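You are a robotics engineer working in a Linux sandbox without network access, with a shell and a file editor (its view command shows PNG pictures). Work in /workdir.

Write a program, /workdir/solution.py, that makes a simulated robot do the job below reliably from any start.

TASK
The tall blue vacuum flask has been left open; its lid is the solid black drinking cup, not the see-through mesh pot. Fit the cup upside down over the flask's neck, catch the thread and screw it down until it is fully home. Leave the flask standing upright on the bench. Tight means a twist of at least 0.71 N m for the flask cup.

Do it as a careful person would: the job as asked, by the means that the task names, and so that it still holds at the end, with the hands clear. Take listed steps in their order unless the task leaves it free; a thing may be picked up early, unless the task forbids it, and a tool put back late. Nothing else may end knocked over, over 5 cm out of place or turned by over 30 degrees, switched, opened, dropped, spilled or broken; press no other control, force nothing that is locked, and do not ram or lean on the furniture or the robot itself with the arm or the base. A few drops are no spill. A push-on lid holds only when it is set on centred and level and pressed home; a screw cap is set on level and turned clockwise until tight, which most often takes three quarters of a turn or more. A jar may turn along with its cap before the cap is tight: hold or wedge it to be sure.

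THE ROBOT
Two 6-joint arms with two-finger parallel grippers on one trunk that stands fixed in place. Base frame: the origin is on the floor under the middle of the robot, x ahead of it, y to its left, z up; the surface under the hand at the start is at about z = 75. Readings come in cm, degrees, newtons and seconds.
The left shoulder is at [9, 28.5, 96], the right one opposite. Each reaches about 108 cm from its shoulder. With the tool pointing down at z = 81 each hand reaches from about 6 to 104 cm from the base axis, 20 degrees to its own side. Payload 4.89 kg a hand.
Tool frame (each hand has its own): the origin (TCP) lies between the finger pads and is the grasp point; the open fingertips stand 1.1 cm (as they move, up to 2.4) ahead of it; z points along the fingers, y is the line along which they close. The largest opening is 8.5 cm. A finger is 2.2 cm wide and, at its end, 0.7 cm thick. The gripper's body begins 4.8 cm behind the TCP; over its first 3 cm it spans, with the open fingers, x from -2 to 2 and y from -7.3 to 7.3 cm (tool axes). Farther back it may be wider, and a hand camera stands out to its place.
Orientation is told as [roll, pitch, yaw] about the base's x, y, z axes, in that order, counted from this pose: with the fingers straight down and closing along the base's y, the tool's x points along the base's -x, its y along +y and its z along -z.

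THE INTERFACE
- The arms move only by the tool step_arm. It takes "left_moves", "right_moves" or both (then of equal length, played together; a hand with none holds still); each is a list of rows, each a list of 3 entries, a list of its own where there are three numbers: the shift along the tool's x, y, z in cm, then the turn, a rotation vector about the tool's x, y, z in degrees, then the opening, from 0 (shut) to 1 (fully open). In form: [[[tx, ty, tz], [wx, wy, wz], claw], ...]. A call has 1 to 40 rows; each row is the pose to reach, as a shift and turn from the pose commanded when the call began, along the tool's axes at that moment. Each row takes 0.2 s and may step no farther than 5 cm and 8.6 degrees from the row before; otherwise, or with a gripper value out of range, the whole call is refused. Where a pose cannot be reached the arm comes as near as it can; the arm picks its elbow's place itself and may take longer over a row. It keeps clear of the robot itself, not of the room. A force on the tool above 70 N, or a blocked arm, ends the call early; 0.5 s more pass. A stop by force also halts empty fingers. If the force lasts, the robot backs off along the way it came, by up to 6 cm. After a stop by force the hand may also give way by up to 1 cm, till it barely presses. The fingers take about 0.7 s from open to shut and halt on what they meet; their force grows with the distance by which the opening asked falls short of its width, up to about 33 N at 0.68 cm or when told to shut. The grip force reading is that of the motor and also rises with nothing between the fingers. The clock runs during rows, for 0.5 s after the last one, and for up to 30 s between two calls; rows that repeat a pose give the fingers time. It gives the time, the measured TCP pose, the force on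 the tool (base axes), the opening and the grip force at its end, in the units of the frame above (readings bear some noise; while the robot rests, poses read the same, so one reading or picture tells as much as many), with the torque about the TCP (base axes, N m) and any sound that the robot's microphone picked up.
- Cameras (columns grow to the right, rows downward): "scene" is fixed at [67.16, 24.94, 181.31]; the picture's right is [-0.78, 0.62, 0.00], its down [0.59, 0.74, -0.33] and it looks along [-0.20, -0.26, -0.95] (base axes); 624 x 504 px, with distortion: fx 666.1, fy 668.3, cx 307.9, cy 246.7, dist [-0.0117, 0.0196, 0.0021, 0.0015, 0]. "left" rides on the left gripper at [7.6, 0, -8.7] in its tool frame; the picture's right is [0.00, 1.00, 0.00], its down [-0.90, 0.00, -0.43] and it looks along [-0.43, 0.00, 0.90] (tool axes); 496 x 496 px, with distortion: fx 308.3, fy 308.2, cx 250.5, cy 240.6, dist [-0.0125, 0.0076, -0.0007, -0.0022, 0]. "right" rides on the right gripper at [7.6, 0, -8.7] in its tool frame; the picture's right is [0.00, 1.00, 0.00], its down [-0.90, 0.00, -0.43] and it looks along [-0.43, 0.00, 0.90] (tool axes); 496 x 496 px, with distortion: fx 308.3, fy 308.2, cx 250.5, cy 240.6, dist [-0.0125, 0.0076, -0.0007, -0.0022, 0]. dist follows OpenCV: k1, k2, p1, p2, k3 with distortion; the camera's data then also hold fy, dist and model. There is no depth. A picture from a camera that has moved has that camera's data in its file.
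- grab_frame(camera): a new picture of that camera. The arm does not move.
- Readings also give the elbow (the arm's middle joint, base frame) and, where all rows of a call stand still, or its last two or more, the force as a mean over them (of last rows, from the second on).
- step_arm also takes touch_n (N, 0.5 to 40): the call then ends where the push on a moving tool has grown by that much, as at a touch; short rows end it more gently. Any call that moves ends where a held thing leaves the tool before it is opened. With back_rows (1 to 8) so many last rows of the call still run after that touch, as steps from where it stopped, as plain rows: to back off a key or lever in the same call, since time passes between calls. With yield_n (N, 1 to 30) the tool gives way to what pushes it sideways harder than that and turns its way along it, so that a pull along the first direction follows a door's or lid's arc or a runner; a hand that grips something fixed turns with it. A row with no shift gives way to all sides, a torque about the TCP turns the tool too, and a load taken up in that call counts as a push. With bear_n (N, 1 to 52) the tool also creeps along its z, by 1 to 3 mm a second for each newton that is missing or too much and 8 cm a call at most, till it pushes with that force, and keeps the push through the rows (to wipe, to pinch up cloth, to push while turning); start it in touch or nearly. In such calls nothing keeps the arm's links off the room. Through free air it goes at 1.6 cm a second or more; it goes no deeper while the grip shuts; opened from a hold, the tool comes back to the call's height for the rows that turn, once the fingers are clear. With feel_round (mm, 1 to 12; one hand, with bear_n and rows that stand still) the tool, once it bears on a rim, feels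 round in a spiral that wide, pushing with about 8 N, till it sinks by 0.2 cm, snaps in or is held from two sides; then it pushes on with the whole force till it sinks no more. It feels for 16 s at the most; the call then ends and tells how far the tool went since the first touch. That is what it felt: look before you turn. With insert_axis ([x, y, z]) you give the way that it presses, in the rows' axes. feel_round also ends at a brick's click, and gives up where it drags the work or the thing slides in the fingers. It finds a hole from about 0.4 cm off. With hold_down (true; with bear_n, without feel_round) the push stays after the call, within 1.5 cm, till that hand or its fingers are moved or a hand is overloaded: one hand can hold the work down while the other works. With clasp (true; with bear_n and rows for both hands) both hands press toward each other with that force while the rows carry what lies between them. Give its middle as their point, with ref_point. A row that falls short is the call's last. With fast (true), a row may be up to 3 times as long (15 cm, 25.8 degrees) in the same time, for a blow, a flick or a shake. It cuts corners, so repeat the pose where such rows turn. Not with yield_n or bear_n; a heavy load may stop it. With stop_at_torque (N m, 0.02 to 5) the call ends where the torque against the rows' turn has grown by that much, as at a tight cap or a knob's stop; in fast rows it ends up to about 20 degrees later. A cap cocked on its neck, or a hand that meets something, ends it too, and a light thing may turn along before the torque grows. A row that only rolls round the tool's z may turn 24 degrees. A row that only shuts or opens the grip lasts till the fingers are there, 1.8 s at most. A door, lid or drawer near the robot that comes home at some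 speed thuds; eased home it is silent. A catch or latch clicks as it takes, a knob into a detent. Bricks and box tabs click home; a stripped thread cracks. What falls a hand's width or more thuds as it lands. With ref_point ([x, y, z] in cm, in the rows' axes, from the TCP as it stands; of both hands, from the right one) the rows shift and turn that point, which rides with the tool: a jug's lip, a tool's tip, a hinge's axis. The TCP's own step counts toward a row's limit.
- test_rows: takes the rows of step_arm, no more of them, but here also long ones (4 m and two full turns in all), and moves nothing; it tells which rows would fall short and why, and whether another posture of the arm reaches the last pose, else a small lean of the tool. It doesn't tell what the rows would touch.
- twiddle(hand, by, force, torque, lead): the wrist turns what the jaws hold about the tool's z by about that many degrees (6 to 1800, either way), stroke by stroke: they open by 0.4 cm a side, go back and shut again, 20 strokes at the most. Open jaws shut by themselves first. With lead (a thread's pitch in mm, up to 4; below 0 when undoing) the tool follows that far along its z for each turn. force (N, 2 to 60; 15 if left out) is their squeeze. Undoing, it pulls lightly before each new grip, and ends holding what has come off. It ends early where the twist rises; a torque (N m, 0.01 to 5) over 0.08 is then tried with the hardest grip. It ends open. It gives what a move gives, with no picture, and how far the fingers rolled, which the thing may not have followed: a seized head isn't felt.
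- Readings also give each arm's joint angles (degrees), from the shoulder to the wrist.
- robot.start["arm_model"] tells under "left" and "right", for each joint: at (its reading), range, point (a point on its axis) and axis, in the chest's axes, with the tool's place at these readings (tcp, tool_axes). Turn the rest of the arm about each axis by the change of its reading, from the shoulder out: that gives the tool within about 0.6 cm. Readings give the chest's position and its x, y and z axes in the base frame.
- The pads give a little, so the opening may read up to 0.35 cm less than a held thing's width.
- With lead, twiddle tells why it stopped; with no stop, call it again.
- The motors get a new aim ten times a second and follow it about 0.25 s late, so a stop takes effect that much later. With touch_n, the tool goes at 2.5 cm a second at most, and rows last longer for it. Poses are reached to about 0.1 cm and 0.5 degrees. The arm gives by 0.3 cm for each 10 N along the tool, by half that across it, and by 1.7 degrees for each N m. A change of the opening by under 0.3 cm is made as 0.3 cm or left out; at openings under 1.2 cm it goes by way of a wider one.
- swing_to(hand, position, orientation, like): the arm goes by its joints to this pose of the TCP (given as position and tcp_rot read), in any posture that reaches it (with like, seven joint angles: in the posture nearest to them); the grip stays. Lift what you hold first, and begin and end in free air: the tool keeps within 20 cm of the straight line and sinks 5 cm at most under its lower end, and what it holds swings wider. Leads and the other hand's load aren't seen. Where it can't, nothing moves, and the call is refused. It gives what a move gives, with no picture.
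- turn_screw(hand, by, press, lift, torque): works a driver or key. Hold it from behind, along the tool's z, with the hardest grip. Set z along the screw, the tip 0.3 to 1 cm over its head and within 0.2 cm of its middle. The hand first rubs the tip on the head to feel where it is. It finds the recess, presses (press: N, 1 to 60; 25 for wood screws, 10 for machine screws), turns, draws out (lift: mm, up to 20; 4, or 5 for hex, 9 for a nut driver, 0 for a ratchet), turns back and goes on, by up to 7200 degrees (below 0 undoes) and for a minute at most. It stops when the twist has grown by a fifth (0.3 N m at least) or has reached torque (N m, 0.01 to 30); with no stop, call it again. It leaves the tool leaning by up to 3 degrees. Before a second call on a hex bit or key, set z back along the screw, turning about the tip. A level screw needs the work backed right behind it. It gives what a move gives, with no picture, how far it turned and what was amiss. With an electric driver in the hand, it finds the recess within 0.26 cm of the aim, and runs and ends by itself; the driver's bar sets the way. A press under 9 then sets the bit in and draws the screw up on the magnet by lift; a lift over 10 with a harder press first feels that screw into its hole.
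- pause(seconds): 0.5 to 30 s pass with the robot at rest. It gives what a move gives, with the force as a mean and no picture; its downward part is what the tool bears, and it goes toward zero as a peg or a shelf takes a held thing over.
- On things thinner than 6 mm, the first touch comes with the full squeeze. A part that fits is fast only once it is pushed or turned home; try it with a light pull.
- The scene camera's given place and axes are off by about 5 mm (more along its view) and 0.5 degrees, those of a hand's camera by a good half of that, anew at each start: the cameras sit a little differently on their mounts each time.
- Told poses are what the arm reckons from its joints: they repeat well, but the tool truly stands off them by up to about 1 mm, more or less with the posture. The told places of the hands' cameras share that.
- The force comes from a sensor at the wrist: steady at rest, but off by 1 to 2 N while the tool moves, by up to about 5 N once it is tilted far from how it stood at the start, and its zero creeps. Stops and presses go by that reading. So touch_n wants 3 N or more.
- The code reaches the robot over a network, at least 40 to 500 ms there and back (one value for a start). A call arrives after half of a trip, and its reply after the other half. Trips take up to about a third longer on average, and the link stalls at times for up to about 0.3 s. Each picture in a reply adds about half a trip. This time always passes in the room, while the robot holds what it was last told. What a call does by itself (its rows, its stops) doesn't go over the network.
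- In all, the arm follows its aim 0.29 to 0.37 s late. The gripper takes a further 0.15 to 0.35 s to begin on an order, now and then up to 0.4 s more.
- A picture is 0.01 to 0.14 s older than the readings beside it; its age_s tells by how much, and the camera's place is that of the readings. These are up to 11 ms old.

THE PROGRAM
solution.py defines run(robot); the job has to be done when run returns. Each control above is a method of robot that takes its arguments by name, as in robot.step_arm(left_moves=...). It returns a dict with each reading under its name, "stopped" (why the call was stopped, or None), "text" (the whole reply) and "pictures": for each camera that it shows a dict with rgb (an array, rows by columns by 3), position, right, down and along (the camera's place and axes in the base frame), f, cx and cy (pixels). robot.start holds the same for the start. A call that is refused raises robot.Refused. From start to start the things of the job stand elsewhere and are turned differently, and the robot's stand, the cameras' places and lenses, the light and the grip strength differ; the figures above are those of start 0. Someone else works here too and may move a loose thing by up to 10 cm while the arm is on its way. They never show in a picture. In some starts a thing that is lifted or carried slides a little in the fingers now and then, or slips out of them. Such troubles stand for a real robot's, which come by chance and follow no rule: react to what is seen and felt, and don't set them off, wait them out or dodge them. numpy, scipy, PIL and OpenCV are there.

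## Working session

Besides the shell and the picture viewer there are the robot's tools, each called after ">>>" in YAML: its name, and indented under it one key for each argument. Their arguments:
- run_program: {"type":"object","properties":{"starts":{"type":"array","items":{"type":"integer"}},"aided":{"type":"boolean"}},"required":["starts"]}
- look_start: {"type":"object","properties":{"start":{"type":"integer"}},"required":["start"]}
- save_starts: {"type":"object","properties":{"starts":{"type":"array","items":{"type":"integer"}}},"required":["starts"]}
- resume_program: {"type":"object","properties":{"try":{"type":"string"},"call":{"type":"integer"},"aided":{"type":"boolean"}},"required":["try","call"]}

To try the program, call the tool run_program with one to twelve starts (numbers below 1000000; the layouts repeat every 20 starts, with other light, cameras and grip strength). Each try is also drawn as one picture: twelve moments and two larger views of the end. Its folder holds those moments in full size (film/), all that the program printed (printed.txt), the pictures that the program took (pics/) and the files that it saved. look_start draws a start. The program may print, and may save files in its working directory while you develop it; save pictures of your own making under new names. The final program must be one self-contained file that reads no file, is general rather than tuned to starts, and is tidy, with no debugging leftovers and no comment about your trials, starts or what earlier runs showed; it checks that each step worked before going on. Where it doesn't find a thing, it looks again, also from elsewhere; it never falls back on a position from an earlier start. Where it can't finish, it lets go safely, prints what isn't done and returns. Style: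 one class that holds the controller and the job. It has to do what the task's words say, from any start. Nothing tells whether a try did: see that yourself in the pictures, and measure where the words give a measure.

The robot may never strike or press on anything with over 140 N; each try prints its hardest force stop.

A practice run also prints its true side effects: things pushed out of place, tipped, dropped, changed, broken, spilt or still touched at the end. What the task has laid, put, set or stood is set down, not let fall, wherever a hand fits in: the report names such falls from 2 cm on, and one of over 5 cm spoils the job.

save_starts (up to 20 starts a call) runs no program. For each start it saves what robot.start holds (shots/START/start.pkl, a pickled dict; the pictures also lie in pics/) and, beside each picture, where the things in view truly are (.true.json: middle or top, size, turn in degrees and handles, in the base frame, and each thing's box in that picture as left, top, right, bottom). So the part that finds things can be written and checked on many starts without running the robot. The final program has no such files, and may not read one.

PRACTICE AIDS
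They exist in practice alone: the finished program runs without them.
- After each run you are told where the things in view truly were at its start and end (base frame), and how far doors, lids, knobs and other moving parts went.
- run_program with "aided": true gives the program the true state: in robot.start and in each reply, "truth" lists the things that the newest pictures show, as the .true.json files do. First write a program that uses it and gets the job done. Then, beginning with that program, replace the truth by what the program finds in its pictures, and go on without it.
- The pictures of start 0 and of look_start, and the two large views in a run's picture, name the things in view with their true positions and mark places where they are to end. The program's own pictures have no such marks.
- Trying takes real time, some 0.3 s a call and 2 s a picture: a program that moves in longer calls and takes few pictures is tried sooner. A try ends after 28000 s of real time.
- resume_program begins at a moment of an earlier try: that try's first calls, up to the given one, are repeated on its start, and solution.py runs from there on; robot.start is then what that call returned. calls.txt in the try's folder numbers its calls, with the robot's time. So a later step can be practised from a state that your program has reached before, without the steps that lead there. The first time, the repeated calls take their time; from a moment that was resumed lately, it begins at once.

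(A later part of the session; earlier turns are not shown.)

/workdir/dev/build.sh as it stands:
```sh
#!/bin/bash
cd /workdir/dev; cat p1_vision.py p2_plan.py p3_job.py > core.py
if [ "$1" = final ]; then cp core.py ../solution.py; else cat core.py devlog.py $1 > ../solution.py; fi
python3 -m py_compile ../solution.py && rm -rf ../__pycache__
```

>>> run_program:
  starts: [77,78,54]
  aided: true

```text
start 77: the program ran to its end; ended at 316 s after 140 calls; force stops 0; side effects: none; picture: runs/026_start77/film.png
truly, at the start (base frame, cm): vacuum flask middle [68.5, 0.4, 87.6], turned -91.0 degrees; packing carton back flap middle [57.5, -35.6, 86.8], turned to 4.0 degrees (shut -90.0, open 60.0); packing carton right flap middle [67.3, -21.4, 86.3], turned to 5.0 degrees (shut -90.0, open 60.0); flask cup middle [60.0, -12.0, 78.3], turned 90.0 degrees; packing carton front flap middle [78.7, -34.4, 86.7], turned to 6.0 degrees (shut -90.0, open 60.0); packing carton left flap middle [68.7, -48.8, 86.3], turned to 7.0 degrees (shut -90.0, open 60.0); packing carton middle [68.0, -35.0, 78.1], turned 93.0 degrees
truly, at the end (base frame, cm): vacuum flask middle [68.4, 0.2, 87.6], turned -105.0 degrees; packing carton back flap middle [57.5, -35.6, 86.8], turned to 4.0 degrees (shut -90.0, open 60.0); rubber stamp middle [46.0, 32.0, 78.9], turned -100.0 degrees; packing carton left flap middle [68.7, -48.8, 86.3], turned to 7.0 degrees (shut -90.0, open 60.0); packing carton right flap middle [67.3, -21.4, 86.3], turned to 5.0 degrees (shut -90.0, open 60.0); job card middle [50.0, 46.0, 75.0], turned -94.0 degrees
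truly, parts that move: packing carton back flap turns from -90 (shut) to 60 (open) degrees: 4 at the start, 4 to 4 on the way, 4 at the end; packing carton right flap turns from -90 (shut) to 60 (open) degrees: 5 at the start, 5 to 5 on the way, 5 at the end; packing carton front flap turns from -90 (shut) to 60 (open) degrees: 6 at the start, 6 to 6 on the way, 6 at the end; packing carton left flap turns from -90 (shut) to 60 (open) degrees: 7 at the start, 7 to 7 on the way, 7 at the end
 20.3 inspect_flask right [0.0, -0.06] False 0.93 0.45
 38.0 inspect_flask left [0.02, 0.06] False 0.93 0.45
 64.3 inspect_cup [59.9, -12.65, 75.0] [59.93, -12.05, 78.3] [0.0, 0.0, 1.0] q 0.89 true [60.0, -12.0, 78.3] 90.0 0
 64.3 plan_grasp right 50 0.0 0.01 True False
 64.3 plan_hold -100.0 False
 88.9 hold_flask [0.03, 0.06] 7.32 0.51/0.05 0.84/0.12 1.00/0.17 0.99/0.13
 88.9 plan_grasp right 50 0.0 0.01 True False
109.1 pick_cup 7.32 7.36 0.78/0.09 0.63/0.05 0.92/0.18
113.1 take_cup mouth[0.09 0.   3.74] true[-0.03  0.01  3.83] tilt 0
120.5 aim_cup [0.07, -0.1] mouth[ 0.07 -0.    3.57] true[ 0.08 -0.08  3.79] tilt 0
127.4 seat_cup 20.53 touc>20.54[-0.01  0.02] bear>20.53[0.   0.01]
178.9 screw_cup 0.97 19.67 200:0.08 137:-0.39 2:0.39 4:0.50 4:0.47 4:0.66 4:0.36 3:0.73 3:0.66 3:0.97
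217.4 inspect_flask right [0.02, -0.0] True 0.43 0.78
Done: the cup is screwed home on the flask with 0.97 N m.
225.6 REL -136.0 -102.0 -34.0 [68.5, 0.3, 98.2] 0 0
225.6 plan_hold -100.0 False
246.3 hold_flask [-0.0, 0.0] 7.2 0.35/0.11 0.63/0.02 0.73/0.09
282.4 PROBE 0.3:0.50 0.9:0.68 1.4:0.66 1.0:0.65 1.4:0.64 1.1:0.68 1.2:0.61 1.7:0.52 1.5:0.34 1.0:0.36 0.6:0.60 1.1:0.81
315.6 REL -139.0 -105.0 -34.0 [68.4, 0.2, 98.2] 0 0
315.6 end

start 78: the program ran to its end; ended at 316 s after 135 calls; force stops 0; side effects: none; picture: runs/026_start78/film.png
truly, at the start (base frame, cm): vacuum flask middle [57.6, 14.3, 87.6], turned 6.0 degrees; packing carton right flap middle [57.3, -16.4, 86.3], turned to 5.0 degrees (shut -90.0, open 60.0); packing carton back flap middle [47.5, -30.6, 86.8], turned to 4.0 degrees (shut -90.0, open 60.0); packing carton front flap middle [68.7, -29.4, 86.7], turned to 6.0 degrees (shut -90.0, open 60.0); flask cup middle [50.0, -7.0, 78.3], turned 90.0 degrees; packing carton left flap middle [58.7, -43.8, 86.3], turned to 7.0 degrees (shut -90.0, open 60.0); white tub lid middle [70.0, 5.0, 82.9], turned 90.0 degrees; packing carton middle [58.0, -30.0, 78.1], turned 93.0 degrees; rubber stamp middle [36.0, 37.0, 78.9], turned -100.0 degrees; marker pen middle [58.0, 29.0, 75.9], turned 110.0 degrees; ink pad middle [40.0, 25.0, 75.8], turned -90.0 degrees
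truly, at the end (base frame, cm): vacuum flask middle [57.5, 14.2, 87.6], turned -3.0 degrees; packing carton back flap middle [47.5, -30.6, 86.8], turned to 4.0 degrees (shut -90.0, open 60.0); flask cup middle [57.5, 14.2, 98.2], turned -120.0 degrees; packing carton left flap middle [58.7, -43.8, 86.3], turned to 7.0 degrees (shut -90.0, open 60.0); rubber stamp middle [36.0, 37.0, 78.9], turned -100.0 degrees; packing carton right flap middle [57.3, -16.4, 86.3], turned to 5.0 degrees (shut -90.0, open 60.0); packing carton front flap middle [68.7, -29.4, 86.7], turned to 6.0 degrees (shut -90.0, open 60.0); job card middle [40.0, 51.0, 75.0], turned -94.0 degrees
truly, parts that move: packing carton right flap turns from -90 (shut) to 60 (open) degrees: 5 at the start, 5 to 5 on the way, 5 at the end; packing carton back flap turns from -90 (shut) to 60 (open) degrees: 4 at the start, 4 to 4 on the way, 4 at the end; packing carton front flap turns from -90 (shut) to 60 (open) degrees: 6 at the start, 6 to 6 on the way, 6 at the end; packing carton left flap turns from -90 (shut) to 60 (open) degrees: 7 at the start, 7 to 7 on the way, 7 at the end
 19.9 inspect_flask right [0.04, -0.02] False 0.8 0.45
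 36.9 inspect_flask left [0.1, -0.03] False 0.96 0.45
 64.7 inspect_cup [50.12, -7.02, 75.0] [50.01, -7.07, 78.3] [0.0, 0.0, 1.0] q 0.9 true [50.0, -7.0, 78.3] 90.0 0
 64.7 plan_grasp right 50 0.0 0.01 True False
 64.7 plan_hold -100.0 False
 88.8 hold_flask [0.05, -0.02] 7.24 0.45/0.15 0.90/0.00 1.00/0.02 1.00/0.02
 88.8 plan_grasp right 50 0.0 0.01 True False
109.2 pick_cup 7.24 7.36 0.83/0.05 0.64/0.07 0.82/0.18
113.4 take_cup mouth[ 0.02 -0.    3.79] true[-0.    0.04  3.81] tilt 0
121.3 aim_cup [-0.01, -0.05] mouth[0.04 0.   3.45] true[ 0.04 -0.    3.79] tilt 0
128.0 seat_cup 20.62 touc>20.63[-0.03  0.01] bear>20.62[0.02 0.  ]
179.9 screw_cup 0.99 19.64 200:0.08 136:-0.26 3:0.35 4:0.53 4:0.39 4:0.48 3:0.78 2:0.90 3:0.98
220.1 inspect_flask right [-0.0, -0.01] True 0.41 0.72
Done: the cup is screwed home on the flask with 0.99 N m.
229.5 REL -117.0 0.0 -117.0 [57.5, 14.3, 98.2] 0 0
229.5 plan_hold -100.0 False
251.0 hold_flask [0.03, -0.02] 7.24 0.36/0.06 0.62/0.02 0.76/0.04
281.0 PROBE 0.3:0.37 0.9:0.49 1.3:0.49 1.3:0.47 1.6:0.39 0.6:0.55 1.0:0.70 0.9:0.90
316.2 REL -120.0 -3.0 -117.0 [57.5, 14.2, 98.2] 0 0
316.2 end

start 54: the program ran to its end; ended at 321 s after 134 calls; force stops 0; side effects: none; picture: runs/026_start54/film.png
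truly, at the start (base frame, cm): vacuum flask middle [62.3, -0.6, 87.6], turned -164.0 degrees; packing carton back flap middle [57.5, -35.6, 86.8], turned to 4.0 degrees (shut -90.0, open 60.0); packing carton right flap middle [67.3, -21.4, 86.3], turned to 5.0 degrees (shut -90.0, open 60.0); pen pot middle [48.0, 4.0, 79.9], turned 90.0 degrees
truly, at the end (base frame, cm): vacuum flask middle [62.2, -0.7, 87.6], turned 176.0 degrees; packing carton back flap middle [57.5, -35.6, 86.8], turned to 4.0 degrees (shut -90.0, open 60.0); rubber stamp middle [46.0, 32.0, 78.9], turned -100.0 degrees; packing carton left flap middle [68.7, -48.8, 86.3], turned to 7.0 degrees (shut -90.0, open 60.0); packing carton right flap middle [67.3, -21.4, 86.3], turned to 5.0 degrees (shut -90.0, open 60.0)
truly, parts that move: packing carton back flap turns from -90 (shut) to 60 (open) degrees: 4 at the start, 4 to 4 on the way, 4 at the end; packing carton right flap turns from -90 (shut) to 60 (open) degrees: 5 at the start, 5 to 5 on the way, 5 at the end; packing carton front flap turns from -90 (shut) to 60 (open) degrees: 6 at the start, 6 to 6 on the way, 6 at the end; packing carton left flap turns from -90 (shut) to 60 (open) degrees: 7 at the start, 7 to 7 on the way, 7 at the end
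 21.8 inspect_flask right [-0.0, 0.02] False 0.85 0.35
 40.5 inspect_flask left [-0.03, 0.05] False 0.99 0.4
 69.4 inspect_cup [59.96, -11.89, 75.0] [59.92, -11.94, 78.3] [0.0, 0.0, 1.0] q 0.84 true [60.0, -12.0, 78.3] 90.0 0
 69.4 plan_grasp right 300 0.0 0.08 True False
 69.4 plan_hold -100.0 False
 94.7 hold_flask [-0.02, 0.05] 7.36 0.50/0.03 0.95/0.14 0.99/0.07 0.99/0.07
 94.7 plan_grasp right 50 0.0 0.08 True False
115.6 pick_cup 7.36 7.36 0.67/0.17 0.66/0.10 0.72/0.13
119.8 take_cup mouth[0.05 0.   3.72] true[ 0.07 -0.07  3.81] tilt 0
127.5 aim_cup [-0.08, 0.05] mouth[ 0.06 -0.    3.5 ] true[ 0.07 -0.    3.78] tilt 0
134.5 seat_cup 20.6 touc>20.59[ 0.13 -0.04] bear>20.60[-0.02  0.04]
193.0 screw_cup 1.01 19.61 200:0.08 137:-0.37 2:0.43 4:0.51 4:0.38 4:0.69 4:0.71 3:0.72 3:0.56 3:0.74 3:0.87 3:0.94 3:1.02
233.0 inspect_flask right [-0.08, 0.08] True 0.4 0.75
Done: the cup is screwed home on the flask with 1.01 N m.
241.3 REL -142.0 179.0 39.0 [62.4, -0.7, 98.2] 0 0
241.3 plan_hold -100.0 False
263.1 hold_flask [0.04, 0.08] 7.23 0.34/0.05 0.68/0.06 0.74/0.07
285.2 PROBE 0.3:0.35 0.4:0.64 1.1:0.86
321.1 REL -145.0 176.0 39.0 [62.2, -0.7, 98.2] 0 0
321.1 end
```

```bash
cd /workdir; dev/build.sh final; awk 'length>120{print FILENAME": "FNR": "length}' solution.py; python3 - <<'E'
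import ast,re,collections
src=open('/workdir/solution.py').read(); t=ast.parse(src)
names=[n.name for n in ast.walk(t) if isinstance(n,ast.FunctionDef)]+[x.id for n in t.body if isinstance(n,ast.Assign) for x in n.targets if isinstance(x,ast.Name)]
names+=[n.attr for n in ast.walk(t) if isinstance(n,ast.Attribute) and isinstance(n.ctx,ast.Store)]+[a.asname or a.name for n in t.body if isinstance(n,(ast.Import,ast.ImportFrom)) for a in n.names]
print('used once:',[n for n in set(names) if len(re.findall(r'\b'+n+r'\b',src))<2])
print(len(src.splitlines()), re.findall(r'open\(|pickle|truth|TODO',src))
E
grep -n '#' solution.py | cut -c1-130; sed -n '/^def make_view/,/^def sight_lines/p' solution.py; sed -n '/def recover/,$p' solution.py
```

```text
used once: ['__init__']
1037 []
20:# Solids of revolution: convex parts, each a list of (radius, height) rings.
27:SEAT = 20.3         # height over the bench at which the cup's mouth meets the thread
30:GRIP = 3.8          # how far the cup's mouth lies ahead of the TCP that turns it
31:TIP = 35.0          # lean of the grip from which a fallen cup is tipped by a quarter turn
34:# ---------------------------------------------------------------- geometry
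83:# ---------------------------------------------------------------- pictures
440:# ---------------------------------------------------------------- arms
490:# ---------------------------------------------------------------- the job
493:AREA = ((60, 0), 35)    # middle and half width of the square that the hands reach
494:SAFE = 113.0        # height of the TCP from which a hand clears everything, however it is turned
495:CARRY = 108.0       # height of the TCP at which the carried cup clears the flask
496:CLUTTER = 93.0      # height that nothing on the bench but the flask reaches
497:LOFT = 8.0          # extra height for a swing by the joints, which may sag on its way
499:TIGHT = 0.71        # the twist that the task asks for
500:FIRM = 0.95         # the twist aimed at
502:PATIENCE = 8        # how often in a row an attempt may come to nothing
526:        self.holding = {}       # hand: the thing that it grips
528:        self.flipped = set()    # hands whose wrist is in its other posture
529:        self.blocked = []       # (thing, azimuth) of approaches that came to nothing
534:        self.shifts = 0         # how often in a row the cup was moved without being tipped
535:        self.turned = 0.0       # how far the cup has been turned on the thread
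537:    # ------------------------------------------------------------ motion
622:    # ------------------------------------------------------------ looking
708:    # ------------------------------------------------------------ holding the flask
755:    # ------------------------------------------------------------ taking the cup
866:    # ------------------------------------------------------------ the thread
951:    # ------------------------------------------------------------ the whole job
def make_view(picture, mount, doubt=0.0):
    """A picture with its camera model and soft maps of bench green, flask blue and cup black.

    The bench serves as the reference for light and colour cast. mount is the correction to the camera's
    told place, a shift and a turn in its own axes; doubt is how far off it may still place things.
    """
    rgb = cv2.GaussianBlur(np.asarray(picture["rgb"], np.float32), (0, 0), 0.8)
    red, green, blue = np.moveaxis(cv2.GaussianBlur(rgb, (0, 0), 0.8), 2, 0) + 8
    plain = (red < 0.67 * green) & (blue < 1.1 * green)
    warmth, light = (np.median((green / blue)[plain]), np.median(green[plain])) if plain.mean() > 0.02 else (1, 118)
    red, blue = red / (warmth / 1.04) ** 0.8, blue * warmth
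    redness, blueness = np.log(red / green), np.log(blue / green)
    greenness = ramp((green - red) / light, 0.07, 0.16) * (1 - ramp(green, 220, 245))
    bench = greenness * (1 - ramp(np.abs(blueness), 0.12, 0.2))
    grey = (1 - greenness) * (1 - ramp(np.abs(blueness), 0.15, 0.25)) * (1 - ramp(redness, 0.17, 0.27))
    maps = {"bench": bench,
            "blue": ramp(blueness, 0.08, 0.2) * ramp((blue - red) / light, 0.1, 0.23),
            "black": np.maximum(grey * (1 - ramp(green / light, 1.4, 1.75)),
                                bench * (1 - ramp(green / light, 0.37, 0.48)))}
    return SimpleNamespace(
        rgb=rgb, maps=maps, clear=np.pad(np.ones(np.subtract(red.shape, 8), np.float32), 4),
        mount=mount, doubt=doubt, position=np.array(picture["position"], float),
        axes=np.array([picture["right"], picture["down"], picture["along"]], float),
        focal=np.array([picture["f"], picture.get("fy", picture["f"])]),
        centre=np.array([picture["cx"], picture["cy"]]), dist=picture.get("dist", np.zeros(5)))


def sight_lines(view, points, mount=None):
    def recover(self):
        """Withdraw after a setback, once more if a hand meets something on its way out."""
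        for _ in range(2):
            with suppress(RuntimeError, self.robot.Refused):
                return self.withdraw()

    def run(self):
        failures = 0
        for _ in range(ATTEMPTS):
            try:
                twist = self.attempt()
                if twist:
                    print(f"Done: the cup is screwed home on the flask with {twist:.2f} N m.")
                    return
                failures = 0
            except (RuntimeError, self.robot.Refused) as trouble:
                print(f"Setback: {trouble}.")
                self.recover()
                failures += 1
                if failures == PATIENCE:
                    break
        print("Not done: the cup is not screwed tight on the flask.")


def run(robot):
    FlaskJob(robot).run()
```

>>> run_program:
  starts: [200,201,202,203,204,205,206,207,208,209]

```text
start 200: the program ran to its end; ended at 224 s after 93 calls; force stops 0; side effects: none; picture: runs/027_start200/film.png
truly, at the start (base frame, cm): vacuum flask middle [65.0, 14.8, 87.6], turned 16.0 degrees; packing carton right flap middle [67.3, -16.4, 86.3], turned to 5.0 degrees (shut -90.0, open 60.0); packing carton back flap middle [57.5, -30.6, 86.8], turned to 4.0 degrees (shut -90.0, open 60.0); flask cup middle [60.0, -7.0, 78.3], turned 90.0 degrees; packing carton front flap middle [78.7, -29.4, 86.7], turned to 6.0 degrees (shut -90.0, open 60.0); pen pot middle [48.0, 9.0, 79.9], turned 90.0 degrees; rubber stamp middle [46.0, 37.0, 78.9], turned -100.0 degrees; packing carton middle [68.0, -30.0, 78.1], turned 93.0 degrees; white tub lid middle [80.0, 5.0, 82.9], turned 90.0 degrees; packing carton left flap middle [68.7, -43.8, 86.3], turned to 7.0 degrees (shut -90.0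, open 60.0); ink pad middle [50.0, 25.0, 75.8], turned -90.0 degrees
truly, at the end (base frame, cm): vacuum flask middle [64.8, 14.7, 87.6], turned 12.0 degrees; packing carton back flap middle [57.5, -30.6, 86.8], turned to 4.0 degrees (shut -90.0, open 60.0); flask cup middle [64.8, 14.7, 98.2], turned -110.0 degrees; rubber stamp middle [46.0, 37.0, 78.9], turned -100.0 degrees; packing carton left flap middle [68.7, -43.8, 86.3], turned to 7.0 degrees (shut -90.0, open 60.0)
truly, parts that move: packing carton right flap turns from -90 (shut) to 60 (open) degrees: 5 at the start, 5 to 5 on the way, 5 at the end; packing carton back flap turns from -90 (shut) to 60 (open) degrees: 4 at the start, 4 to 4 on the way, 4 at the end; packing carton front flap turns from -90 (shut) to 60 (open) degrees: 6 at the start, 6 to 6 on the way, 6 at the end; packing carton left flap turns from -90 (shut) to 60 (open) degrees: 7 at the start, 7 to 7 on the way, 7 at the end
Done: the cup is screwed home on the flask with 1.00 N m.

start 201: the program ran to its end; ended at 222 s after 95 calls; force stops 0; side effects: none; picture: runs/027_start201/film.png
truly, at the start (base frame, cm): vacuum flask middle [65.1, 18.0, 87.6], turned -90.0 degrees; marker pen middle [68.0, 34.0, 75.9], turned 110.0 degrees; rubber stamp middle [46.0, 42.0, 78.9], turned -100.0 degrees; ink pad middle [50.0, 30.0, 75.8], turned -90.0 degrees; pen pot middle [48.0, 14.0, 79.9], turned 90.0 degrees; white tub lid middle [80.0, 10.0, 82.9], turned 90.0 degrees; mug middle [74.0, 56.0, 79.7], turned -130.0 degrees
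truly, at the end (base frame, cm): vacuum flask middle [65.1, 18.1, 87.6], turned -105.0 degrees; packing carton back flap middle [57.5, -25.6, 86.8], turned to 4.0 degrees (shut -90.0, open 60.0); flask cup middle [65.1, 18.1, 98.2], turned -119.0 degrees; rubber stamp middle [46.0, 42.0, 78.9], turned -100.0 degrees; packing carton left flap middle [68.7, -38.8, 86.3], turned to 7.0 degrees (shut -90.0, open 60.0)
truly, parts that move: packing carton right flap turns from -90 (shut) to 60 (open) degrees: 5 at the start, 5 to 5 on the way, 5 at the end; packing carton back flap turns from -90 (shut) to 60 (open) degrees: 4 at the start, 4 to 4 on the way, 4 at the end; packing carton left flap turns from -90 (shut) to 60 (open) degrees: 7 at the start, 7 to 7 on the way, 7 at the end; packing carton front flap turns from -90 (shut) to 60 (open) degrees: 6 at the start, 6 to 6 on the way, 6 at the end
Done: the cup is screwed home on the flask with 1.01 N m.

start 202: the program ran to its end; ended at 336 s after 154 calls; force stops 0; side effects: none; picture: runs/027_start202/film.png
truly, at the start (base frame, cm): vacuum flask middle [57.4, 12.9, 87.6], turned 53.0 degrees; rubber stamp middle [41.0, 37.0, 78.9], turned -100.0 degrees; ink pad middle [45.0, 25.0, 75.8], turned -90.0 degrees; packing carton right flap middle [62.3, -16.4, 86.3], turned to 5.0 degrees (shut -90.0, open 60.0)
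truly, at the end (base frame, cm): vacuum flask middle [57.3, 13.0, 87.6], turned 49.0 degrees; packing carton back flap middle [52.5, -30.6, 86.8], turned to 4.0 degrees (shut -90.0, open 60.0); flask cup middle [57.3, 13.0, 98.2], turned -80.0 degrees; packing carton left flap middle [63.7, -43.8, 86.3], turned to 7.0 degrees (shut -90.0, open 60.0); rubber stamp middle [41.0, 37.0, 78.9], turned -100.0 degrees; packing carton right flap middle [62.3, -16.4, 86.3], turned to 5.0 degrees (shut -90.0, open 60.0); ink pad middle [45.0, 25.0, 75.8], turned -90.0 degrees; job card middle [45.0, 51.0, 75.0], turned -94.0 degrees
truly, parts that move: packing carton right flap turns from -90 (shut) to 60 (open) degrees: 5 at the start, 5 to 5 on the way, 5 at the end; packing carton back flap turns from -90 (shut) to 60 (open) degrees: 4 at the start, 4 to 4 on the way, 4 at the end; packing carton left flap turns from -90 (shut) to 60 (open) degrees: 7 at the start, 7 to 7 on the way, 7 at the end; packing carton front flap turns from -90 (shut) to 60 (open) degrees: 6 at the start, 6 to 6 on the way, 6 at the end
Setback: the cup slipped from the right hand.
Done: the cup is screwed home on the flask with 1.04 N m.

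start 203: the program ran to its end; ended at 221 s after 95 calls; force stops 0; side effects: none; picture: runs/027_start203/film.png
truly, at the start (base frame, cm): vacuum flask middle [63.2, 14.4, 87.6], turned 161.0 degrees; packing carton back flap middle [52.5, -25.6, 86.8], turned to 4.0 degrees (shut -90.0, open 60.0); pen pot middle [43.0, 14.0, 79.9], turned 90.0 degrees; packing carton right flap middle [62.3, -11.4, 86.3], turned to 5.0 degrees (shut -90.0, open 60.0)
truly, at the end (base frame, cm): vacuum flask middle [63.3, 14.4, 87.6], turned 153.0 degrees; packing carton back flap middle [52.5, -25.6, 86.8], turned to 4.0 degrees (shut -90.0, open 60.0); packing carton left flap middle [63.7, -38.8, 86.3], turned to 7.0 degrees (shut -90.0, open 60.0); flask cup middle [63.3, 14.4, 98.2], turned -123.0 degrees; rubber stamp middle [41.0, 42.0, 78.9], turned -100.0 degrees; ink pad middle [45.0, 30.0, 75.8], turned -90.0 degrees
truly, parts that move: packing carton back flap turns from -90 (shut) to 60 (open) degrees: 4 at the start, 4 to 4 on the way, 4 at the end; packing carton right flap turns from -90 (shut) to 60 (open) degrees: 5 at the start, 5 to 5 on the way, 5 at the end; packing carton left flap turns from -90 (shut) to 60 (open) degrees: 7 at the start, 7 to 7 on the way, 7 at the end; packing carton front flap turns from -90 (shut) to 60 (open) degrees: 6 at the start, 6 to 6 on the way, 6 at the end
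Done: the cup is screwed home on the flask with 1.08 N m.

start 204: the program ran to its end; ended at 230 s after 95 calls; force stops 0; side effects: none; picture: runs/027_start204/film.png
truly, at the start (base frame, cm): vacuum flask middle [60.2, 7.6, 87.6], turned -31.0 degrees; packing carton right flap middle [67.3, -16.4, 86.3], turned to 5.0 degrees (shut -90.0, open 60.0); packing carton back flap middle [57.5, -30.6, 86.8], turned to 4.0 degrees (shut -90.0, open 60.0); flask cup middle [60.0, -7.0, 78.3], turned 90.0 degrees; packing carton front flap middle [78.7, -29.4, 86.7], turned to 6.0 degrees (shut -90.0, open 60.0); packing carton left flap middle [68.7, -43.8, 86.3], turned to 7.0 degrees (shut -90.0, open 60.0); packing carton middle [68.0, -30.0, 78.1], turned 93.0 degrees
truly, at the end (base frame, cm): vacuum flask middle [60.2, 7.5, 87.6], turned -42.0 degrees; packing carton back flap middle [57.5, -30.6, 86.8], turned to 4.0 degrees (shut -90.0, open 60.0); flask cup middle [60.2, 7.5, 98.2], turned -129.0 degrees; rubber stamp middle [46.0, 37.0, 78.9], turned -100.0 degrees; packing carton left flap middle [68.7, -43.8, 86.3], turned to 7.0 degrees (shut -90.0, open 60.0); ink pad middle [50.0, 25.0, 75.8], turned -90.0 degrees
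truly, parts that move: packing carton right flap turns from -90 (shut) to 60 (open) degrees: 5 at the start, 5 to 5 on the way, 5 at the end; packing carton back flap turns from -90 (shut) to 60 (open) degrees: 4 at the start, 4 to 4 on the way, 4 at the end; packing carton front flap turns from -90 (shut) to 60 (open) degrees: 6 at the start, 6 to 6 on the way, 6 at the end; packing carton left flap turns from -90 (shut) to 60 (open) degrees: 7 at the start, 7 to 7 on the way, 7 at the end
Done: the cup is screwed home on the flask with 0.97 N m.

start 205: the program ran to its end; ended at 322 s after 158 calls; force stops 0; side effects: none; picture: runs/027_start205/film.png
truly, at the start (base frame, cm): vacuum flask middle [57.3, 12.0, 87.6], turned 130.0 degrees; packing carton back flap middle [52.5, -30.6, 86.8], turned to 4.0 degrees (shut -90.0, open 60.0); packing carton right flap middle [62.3, -16.4, 86.3], turned to 5.0 degrees (shut -90.0, open 60.0); packing carton front flap middle [73.7, -29.4, 86.7], turned to 6.0 degrees (shut -90.0, open 60.0); marker pen middle [63.0, 29.0, 75.9], turned 110.0 degrees; packing carton left flap middle [63.7, -43.8, 86.3], turned to 7.0 degrees (shut -90.0, open 60.0); flask cup middle [55.0, -7.0, 78.3], turned 90.0 degrees; white tub lid middle [75.0, 5.0, 82.9], turned 90.0 degrees; ink pad middle [45.0, 25.0, 75.8], turned -90.0 degrees; rubber stamp middle [41.0, 37.0, 78.9], turned -100.0 degrees; pen pot middle [43.0, 9.0, 79.9], turned 90.0 degrees; packing carton middle [63.0, -30.0, 78.1], turned 93.0 degrees; white parts tub middle [75.0, 5.0, 79.0], turned 90.0 degrees; mug middle [69.0, 51.0, 79.7], turned -130.0 degrees
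truly, at the end (base frame, cm): vacuum flask middle [57.4, 12.1, 87.6], turned 117.0 degrees; packing carton back flap middle [52.5, -30.6, 86.8], turned to 4.0 degrees (shut -90.0, open 60.0); flask cup middle [57.4, 12.1, 98.2], turned -102.0 degrees; packing carton left flap middle [63.7, -43.8, 86.3], turned to 7.0 degrees (shut -90.0, open 60.0); packing carton right flap middle [62.3, -16.4, 86.3], turned to 5.0 degrees (shut -90.0, open 60.0); ink pad middle [45.0, 25.0, 75.8], turned -90.0 degrees
truly, parts that move: packing carton back flap turns from -90 (shut) to 60 (open) degrees: 4 at the start, 4 to 4 on the way, 4 at the end; packing carton right flap turns from -90 (shut) to 60 (open) degrees: 5 at the start, 5 to 5 on the way, 5 at the end; packing carton front flap turns from -90 (shut) to 60 (open) degrees: 6 at the start, 6 to 6 on the way, 6 at the end; packing carton left flap turns from -90 (shut) to 60 (open) degrees: 7 at the start, 7 to 7 on the way, 7 at the end
Setback: the cup slipped from the right hand.
Done: the cup is screwed home on the flask with 0.99 N m.

start 206: the program ran to its end; ended at 224 s after 93 calls; force stops 0; side effects: none; picture: runs/027_start206/film.png
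truly, at the start (base frame, cm): vacuum flask middle [54.4, 15.5, 87.6], turned 174.0 degrees; packing carton right flap middle [57.3, -16.4, 86.3], turned to 5.0 degrees (shut -90.0, open 60.0); packing carton back flap middle [47.5, -30.6, 86.8], turned to 4.0 degrees (shut -90.0, open 60.0); packing carton front flap middle [68.7, -29.4, 86.7], turned to 6.0 degrees (shut -90.0, open 60.0); packing carton left flap middle [58.7, -43.8, 86.3], turned to 7.0 degrees (shut -90.0, open 60.0); flask cup middle [50.0, -7.0, 78.3], turned 90.0 degrees; packing carton middle [58.0, -30.0, 78.1], turned 93.0 degrees; rubber stamp middle [36.0, 37.0, 78.9], turned -100.0 degrees; ink pad middle [40.0, 25.0, 75.8], turned -90.0 degrees; white tub lid middle [70.0, 5.0, 82.9], turned 90.0 degrees
truly, at the end (base frame, cm): vacuum flask middle [54.3, 15.5, 87.6], turned 170.0 degrees; packing carton back flap middle [47.5, -30.6, 86.8], turned to 4.0 degrees (shut -90.0, open 60.0); flask cup middle [54.3, 15.5, 98.2], turned -112.0 degrees; packing carton left flap middle [58.7, -43.8, 86.3], turned to 7.0 degrees (shut -90.0, open 60.0); rubber stamp middle [36.0, 37.0, 78.9], turned -100.0 degrees; packing carton right flap middle [57.3, -16.4, 86.3], turned to 5.0 degrees (shut -90.0, open 60.0); packing carton front flap middle [68.7, -29.4, 86.7], turned to 6.0 degrees (shut -90.0, open 60.0); job card middle [40.0, 51.0, 75.0], turned -94.0 degrees
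truly, parts that move: packing carton right flap turns from -90 (shut) to 60 (open) degrees: 5 at the start, 5 to 5 on the way, 5 at the end; packing carton back flap turns from -90 (shut) to 60 (open) degrees: 4 at the start, 4 to 4 on the way, 4 at the end; packing carton front flap turns from -90 (shut) to 60 (open) degrees: 6 at the start, 6 to 6 on the way, 6 at the end; packing carton left flap turns from -90 (shut) to 60 (open) degrees: 7 at the start, 7 to 7 on the way, 7 at the end
Done: the cup is screwed home on the flask with 0.98 N m.

start 207: the program ran to its end; ended at 221 s after 98 calls; force stops 0; side effects: none; picture: runs/027_start207/film.png
truly, at the start (base frame, cm): vacuum flask middle [77.4, 18.7, 87.6], turned 175.0 degrees; packing carton right flap middle [67.3, -16.4, 86.3], turned to 5.0 degrees (shut -90.0, open 60.0); packing carton back flap middle [57.5, -30.6, 86.8], turned to 4.0 degrees (shut -90.0, open 60.0); flask cup middle [60.0, -7.0, 78.3], turned 90.0 degrees; pen pot middle [48.0, 9.0, 79.9], turned 90.0 degrees; rubber stamp middle [46.0, 37.0, 78.9], turned -100.0 degrees
truly, at the end (base frame, cm): vacuum flask middle [77.6, 18.6, 87.6], turned 169.0 degrees; packing carton back flap middle [57.5, -30.6, 86.8], turned to 4.0 degrees (shut -90.0, open 60.0); rubber stamp middle [46.0, 37.0, 78.9], turned -100.0 degrees; packing carton left flap middle [68.7, -43.8, 86.3], turned to 7.0 degrees (shut -90.0, open 60.0); job card middle [50.0, 51.0, 75.0], turned -94.0 degrees
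truly, parts that move: packing carton right flap turns from -90 (shut) to 60 (open) degrees: 5 at the start, 5 to 5 on the way, 5 at the end; packing carton back flap turns from -90 (shut) to 60 (open) degrees: 4 at the start, 4 to 4 on the way, 4 at the end; packing carton left flap turns from -90 (shut) to 60 (open) degrees: 7 at the start, 7 to 7 on the way, 7 at the end; packing carton front flap turns from -90 (shut) to 60 (open) degrees: 6 at the start, 6 to 6 on the way, 6 at the end
Done: the cup is screwed home on the flask with 1.08 N m.

start 208: the program ran to its end; ended at 504 s after 218 calls; force stops 0; side effects: none; picture: runs/027_start208/film.png
truly, at the start (base frame, cm): vacuum flask middle [58.6, 20.2, 87.6], turned 99.0 degrees; packing carton right flap middle [62.3, -11.4, 86.3], turned to 5.0 degrees (shut -90.0, open 60.0); packing carton back flap middle [52.5, -25.6, 86.8], turned to 4.0 degrees (shut -90.0, open 60.0); flask cup middle [55.0, -2.0, 78.3], turned 90.0 degrees; pen pot middle [43.0, 14.0, 79.9], turned 90.0 degrees; packing carton front flap middle [73.7, -24.4, 86.7], turned to 6.0 degrees (shut -90.0, open 60.0); packing carton middle [63.0, -25.0, 78.1], turned 93.0 degrees; rubber stamp middle [41.0, 42.0, 78.9], turned -100.0 degrees; ink pad middle [45.0, 30.0, 75.8], turned -90.0 degrees
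truly, at the end (base frame, cm): vacuum flask middle [58.5, 20.2, 87.6], turned 95.0 degrees; packing carton back flap middle [52.5, -25.6, 86.8], turned to 4.0 degrees (shut -90.0, open 60.0); flask cup middle [58.5, 20.2, 98.2], turned -82.0 degrees; packing carton left flap middle [63.7, -38.8, 86.3], turned to 7.0 degrees (shut -90.0, open 60.0); rubber stamp middle [41.0, 42.0, 78.9], turned -100.0 degrees
truly, parts that move: packing carton right flap turns from -90 (shut) to 60 (open) degrees: 5 at the start, 5 to 5 on the way, 5 at the end; packing carton back flap turns from -90 (shut) to 60 (open) degrees: 4 at the start, 4 to 4 on the way, 4 at the end; packing carton front flap turns from -90 (shut) to 60 (open) degrees: 6 at the start, 6 to 6 on the way, 6 at the end; packing carton left flap turns from -90 (shut) to 60 (open) degrees: 7 at the start, 7 to 7 on the way, 7 at the end
Setback: the cup slipped from the right hand.
Setback: the cup slipped from the right hand.
Done: the cup is screwed home on the flask with 1.02 N m.

start 209: the program ran to its end; ended at 227 s after 93 calls; force stops 0; side effects: none; picture: runs/027_start209/film.png
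truly, at the start (base frame, cm): vacuum flask middle [54.4, 4.8, 87.6], turned -76.0 degrees; packing carton back flap middle [52.5, -30.6, 86.8], turned to 4.0 degrees (shut -90.0, open 60.0); packing carton right flap middle [62.3, -16.4, 86.3], turned to 5.0 degrees (shut -90.0, open 60.0); packing carton front flap middle [73.7, -29.4, 86.7], turned to 6.0 degrees (shut -90.0, open 60.0); packing carton left flap middle [63.7, -43.8, 86.3], turned to 7.0 degrees (shut -90.0, open 60.0); pen pot middle [43.0, 9.0, 79.9], turned 90.0 degrees; marker pen middle [63.0, 29.0, 75.9], turned 110.0 degrees; white tub lid middle [75.0, 5.0, 82.9], turned 90.0 degrees; ink pad middle [45.0, 25.0, 75.8], turned -90.0 degrees; flask cup middle [55.0, -7.0, 78.3], turned 90.0 degrees; rubber stamp middle [41.0, 37.0, 78.9], turned -100.0 degrees; packing carton middle [63.0, -30.0, 78.1], turned 93.0 degrees
truly, at the end (base frame, cm): vacuum flask middle [54.5, 4.7, 87.6], turned -80.0 degrees; packing carton back flap middle [52.5, -30.6, 86.8], turned to 4.0 degrees (shut -90.0, open 60.0); packing carton left flap middle [63.7, -43.8, 86.3], turned to 7.0 degrees (shut -90.0, open 60.0); rubber stamp middle [41.0, 37.0, 78.9], turned -100.0 degrees; flask cup middle [54.5, 4.7, 98.2], turned -121.0 degrees; packing carton right flap middle [62.3, -16.4, 86.3], turned to 5.0 degrees (shut -90.0, open 60.0); ink pad middle [45.0, 25.0, 75.8], turned -90.0 degrees
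truly, parts that move: packing carton back flap turns from -90 (shut) to 60 (open) degrees: 4 at the start, 4 to 4 on the way, 4 at the end; packing carton right flap turns from -90 (shut) to 60 (open) degrees: 5 at the start, 5 to 5 on the way, 5 at the end; packing carton front flap turns from -90 (shut) to 60 (open) degrees: 6 at the start, 6 to 6 on the way, 6 at the end; packing carton left flap turns from -90 (shut) to 60 (open) degrees: 7 at the start, 7 to 7 on the way, 7 at the end
Done: the cup is screwed home on the flask with 1.06 N m.
```

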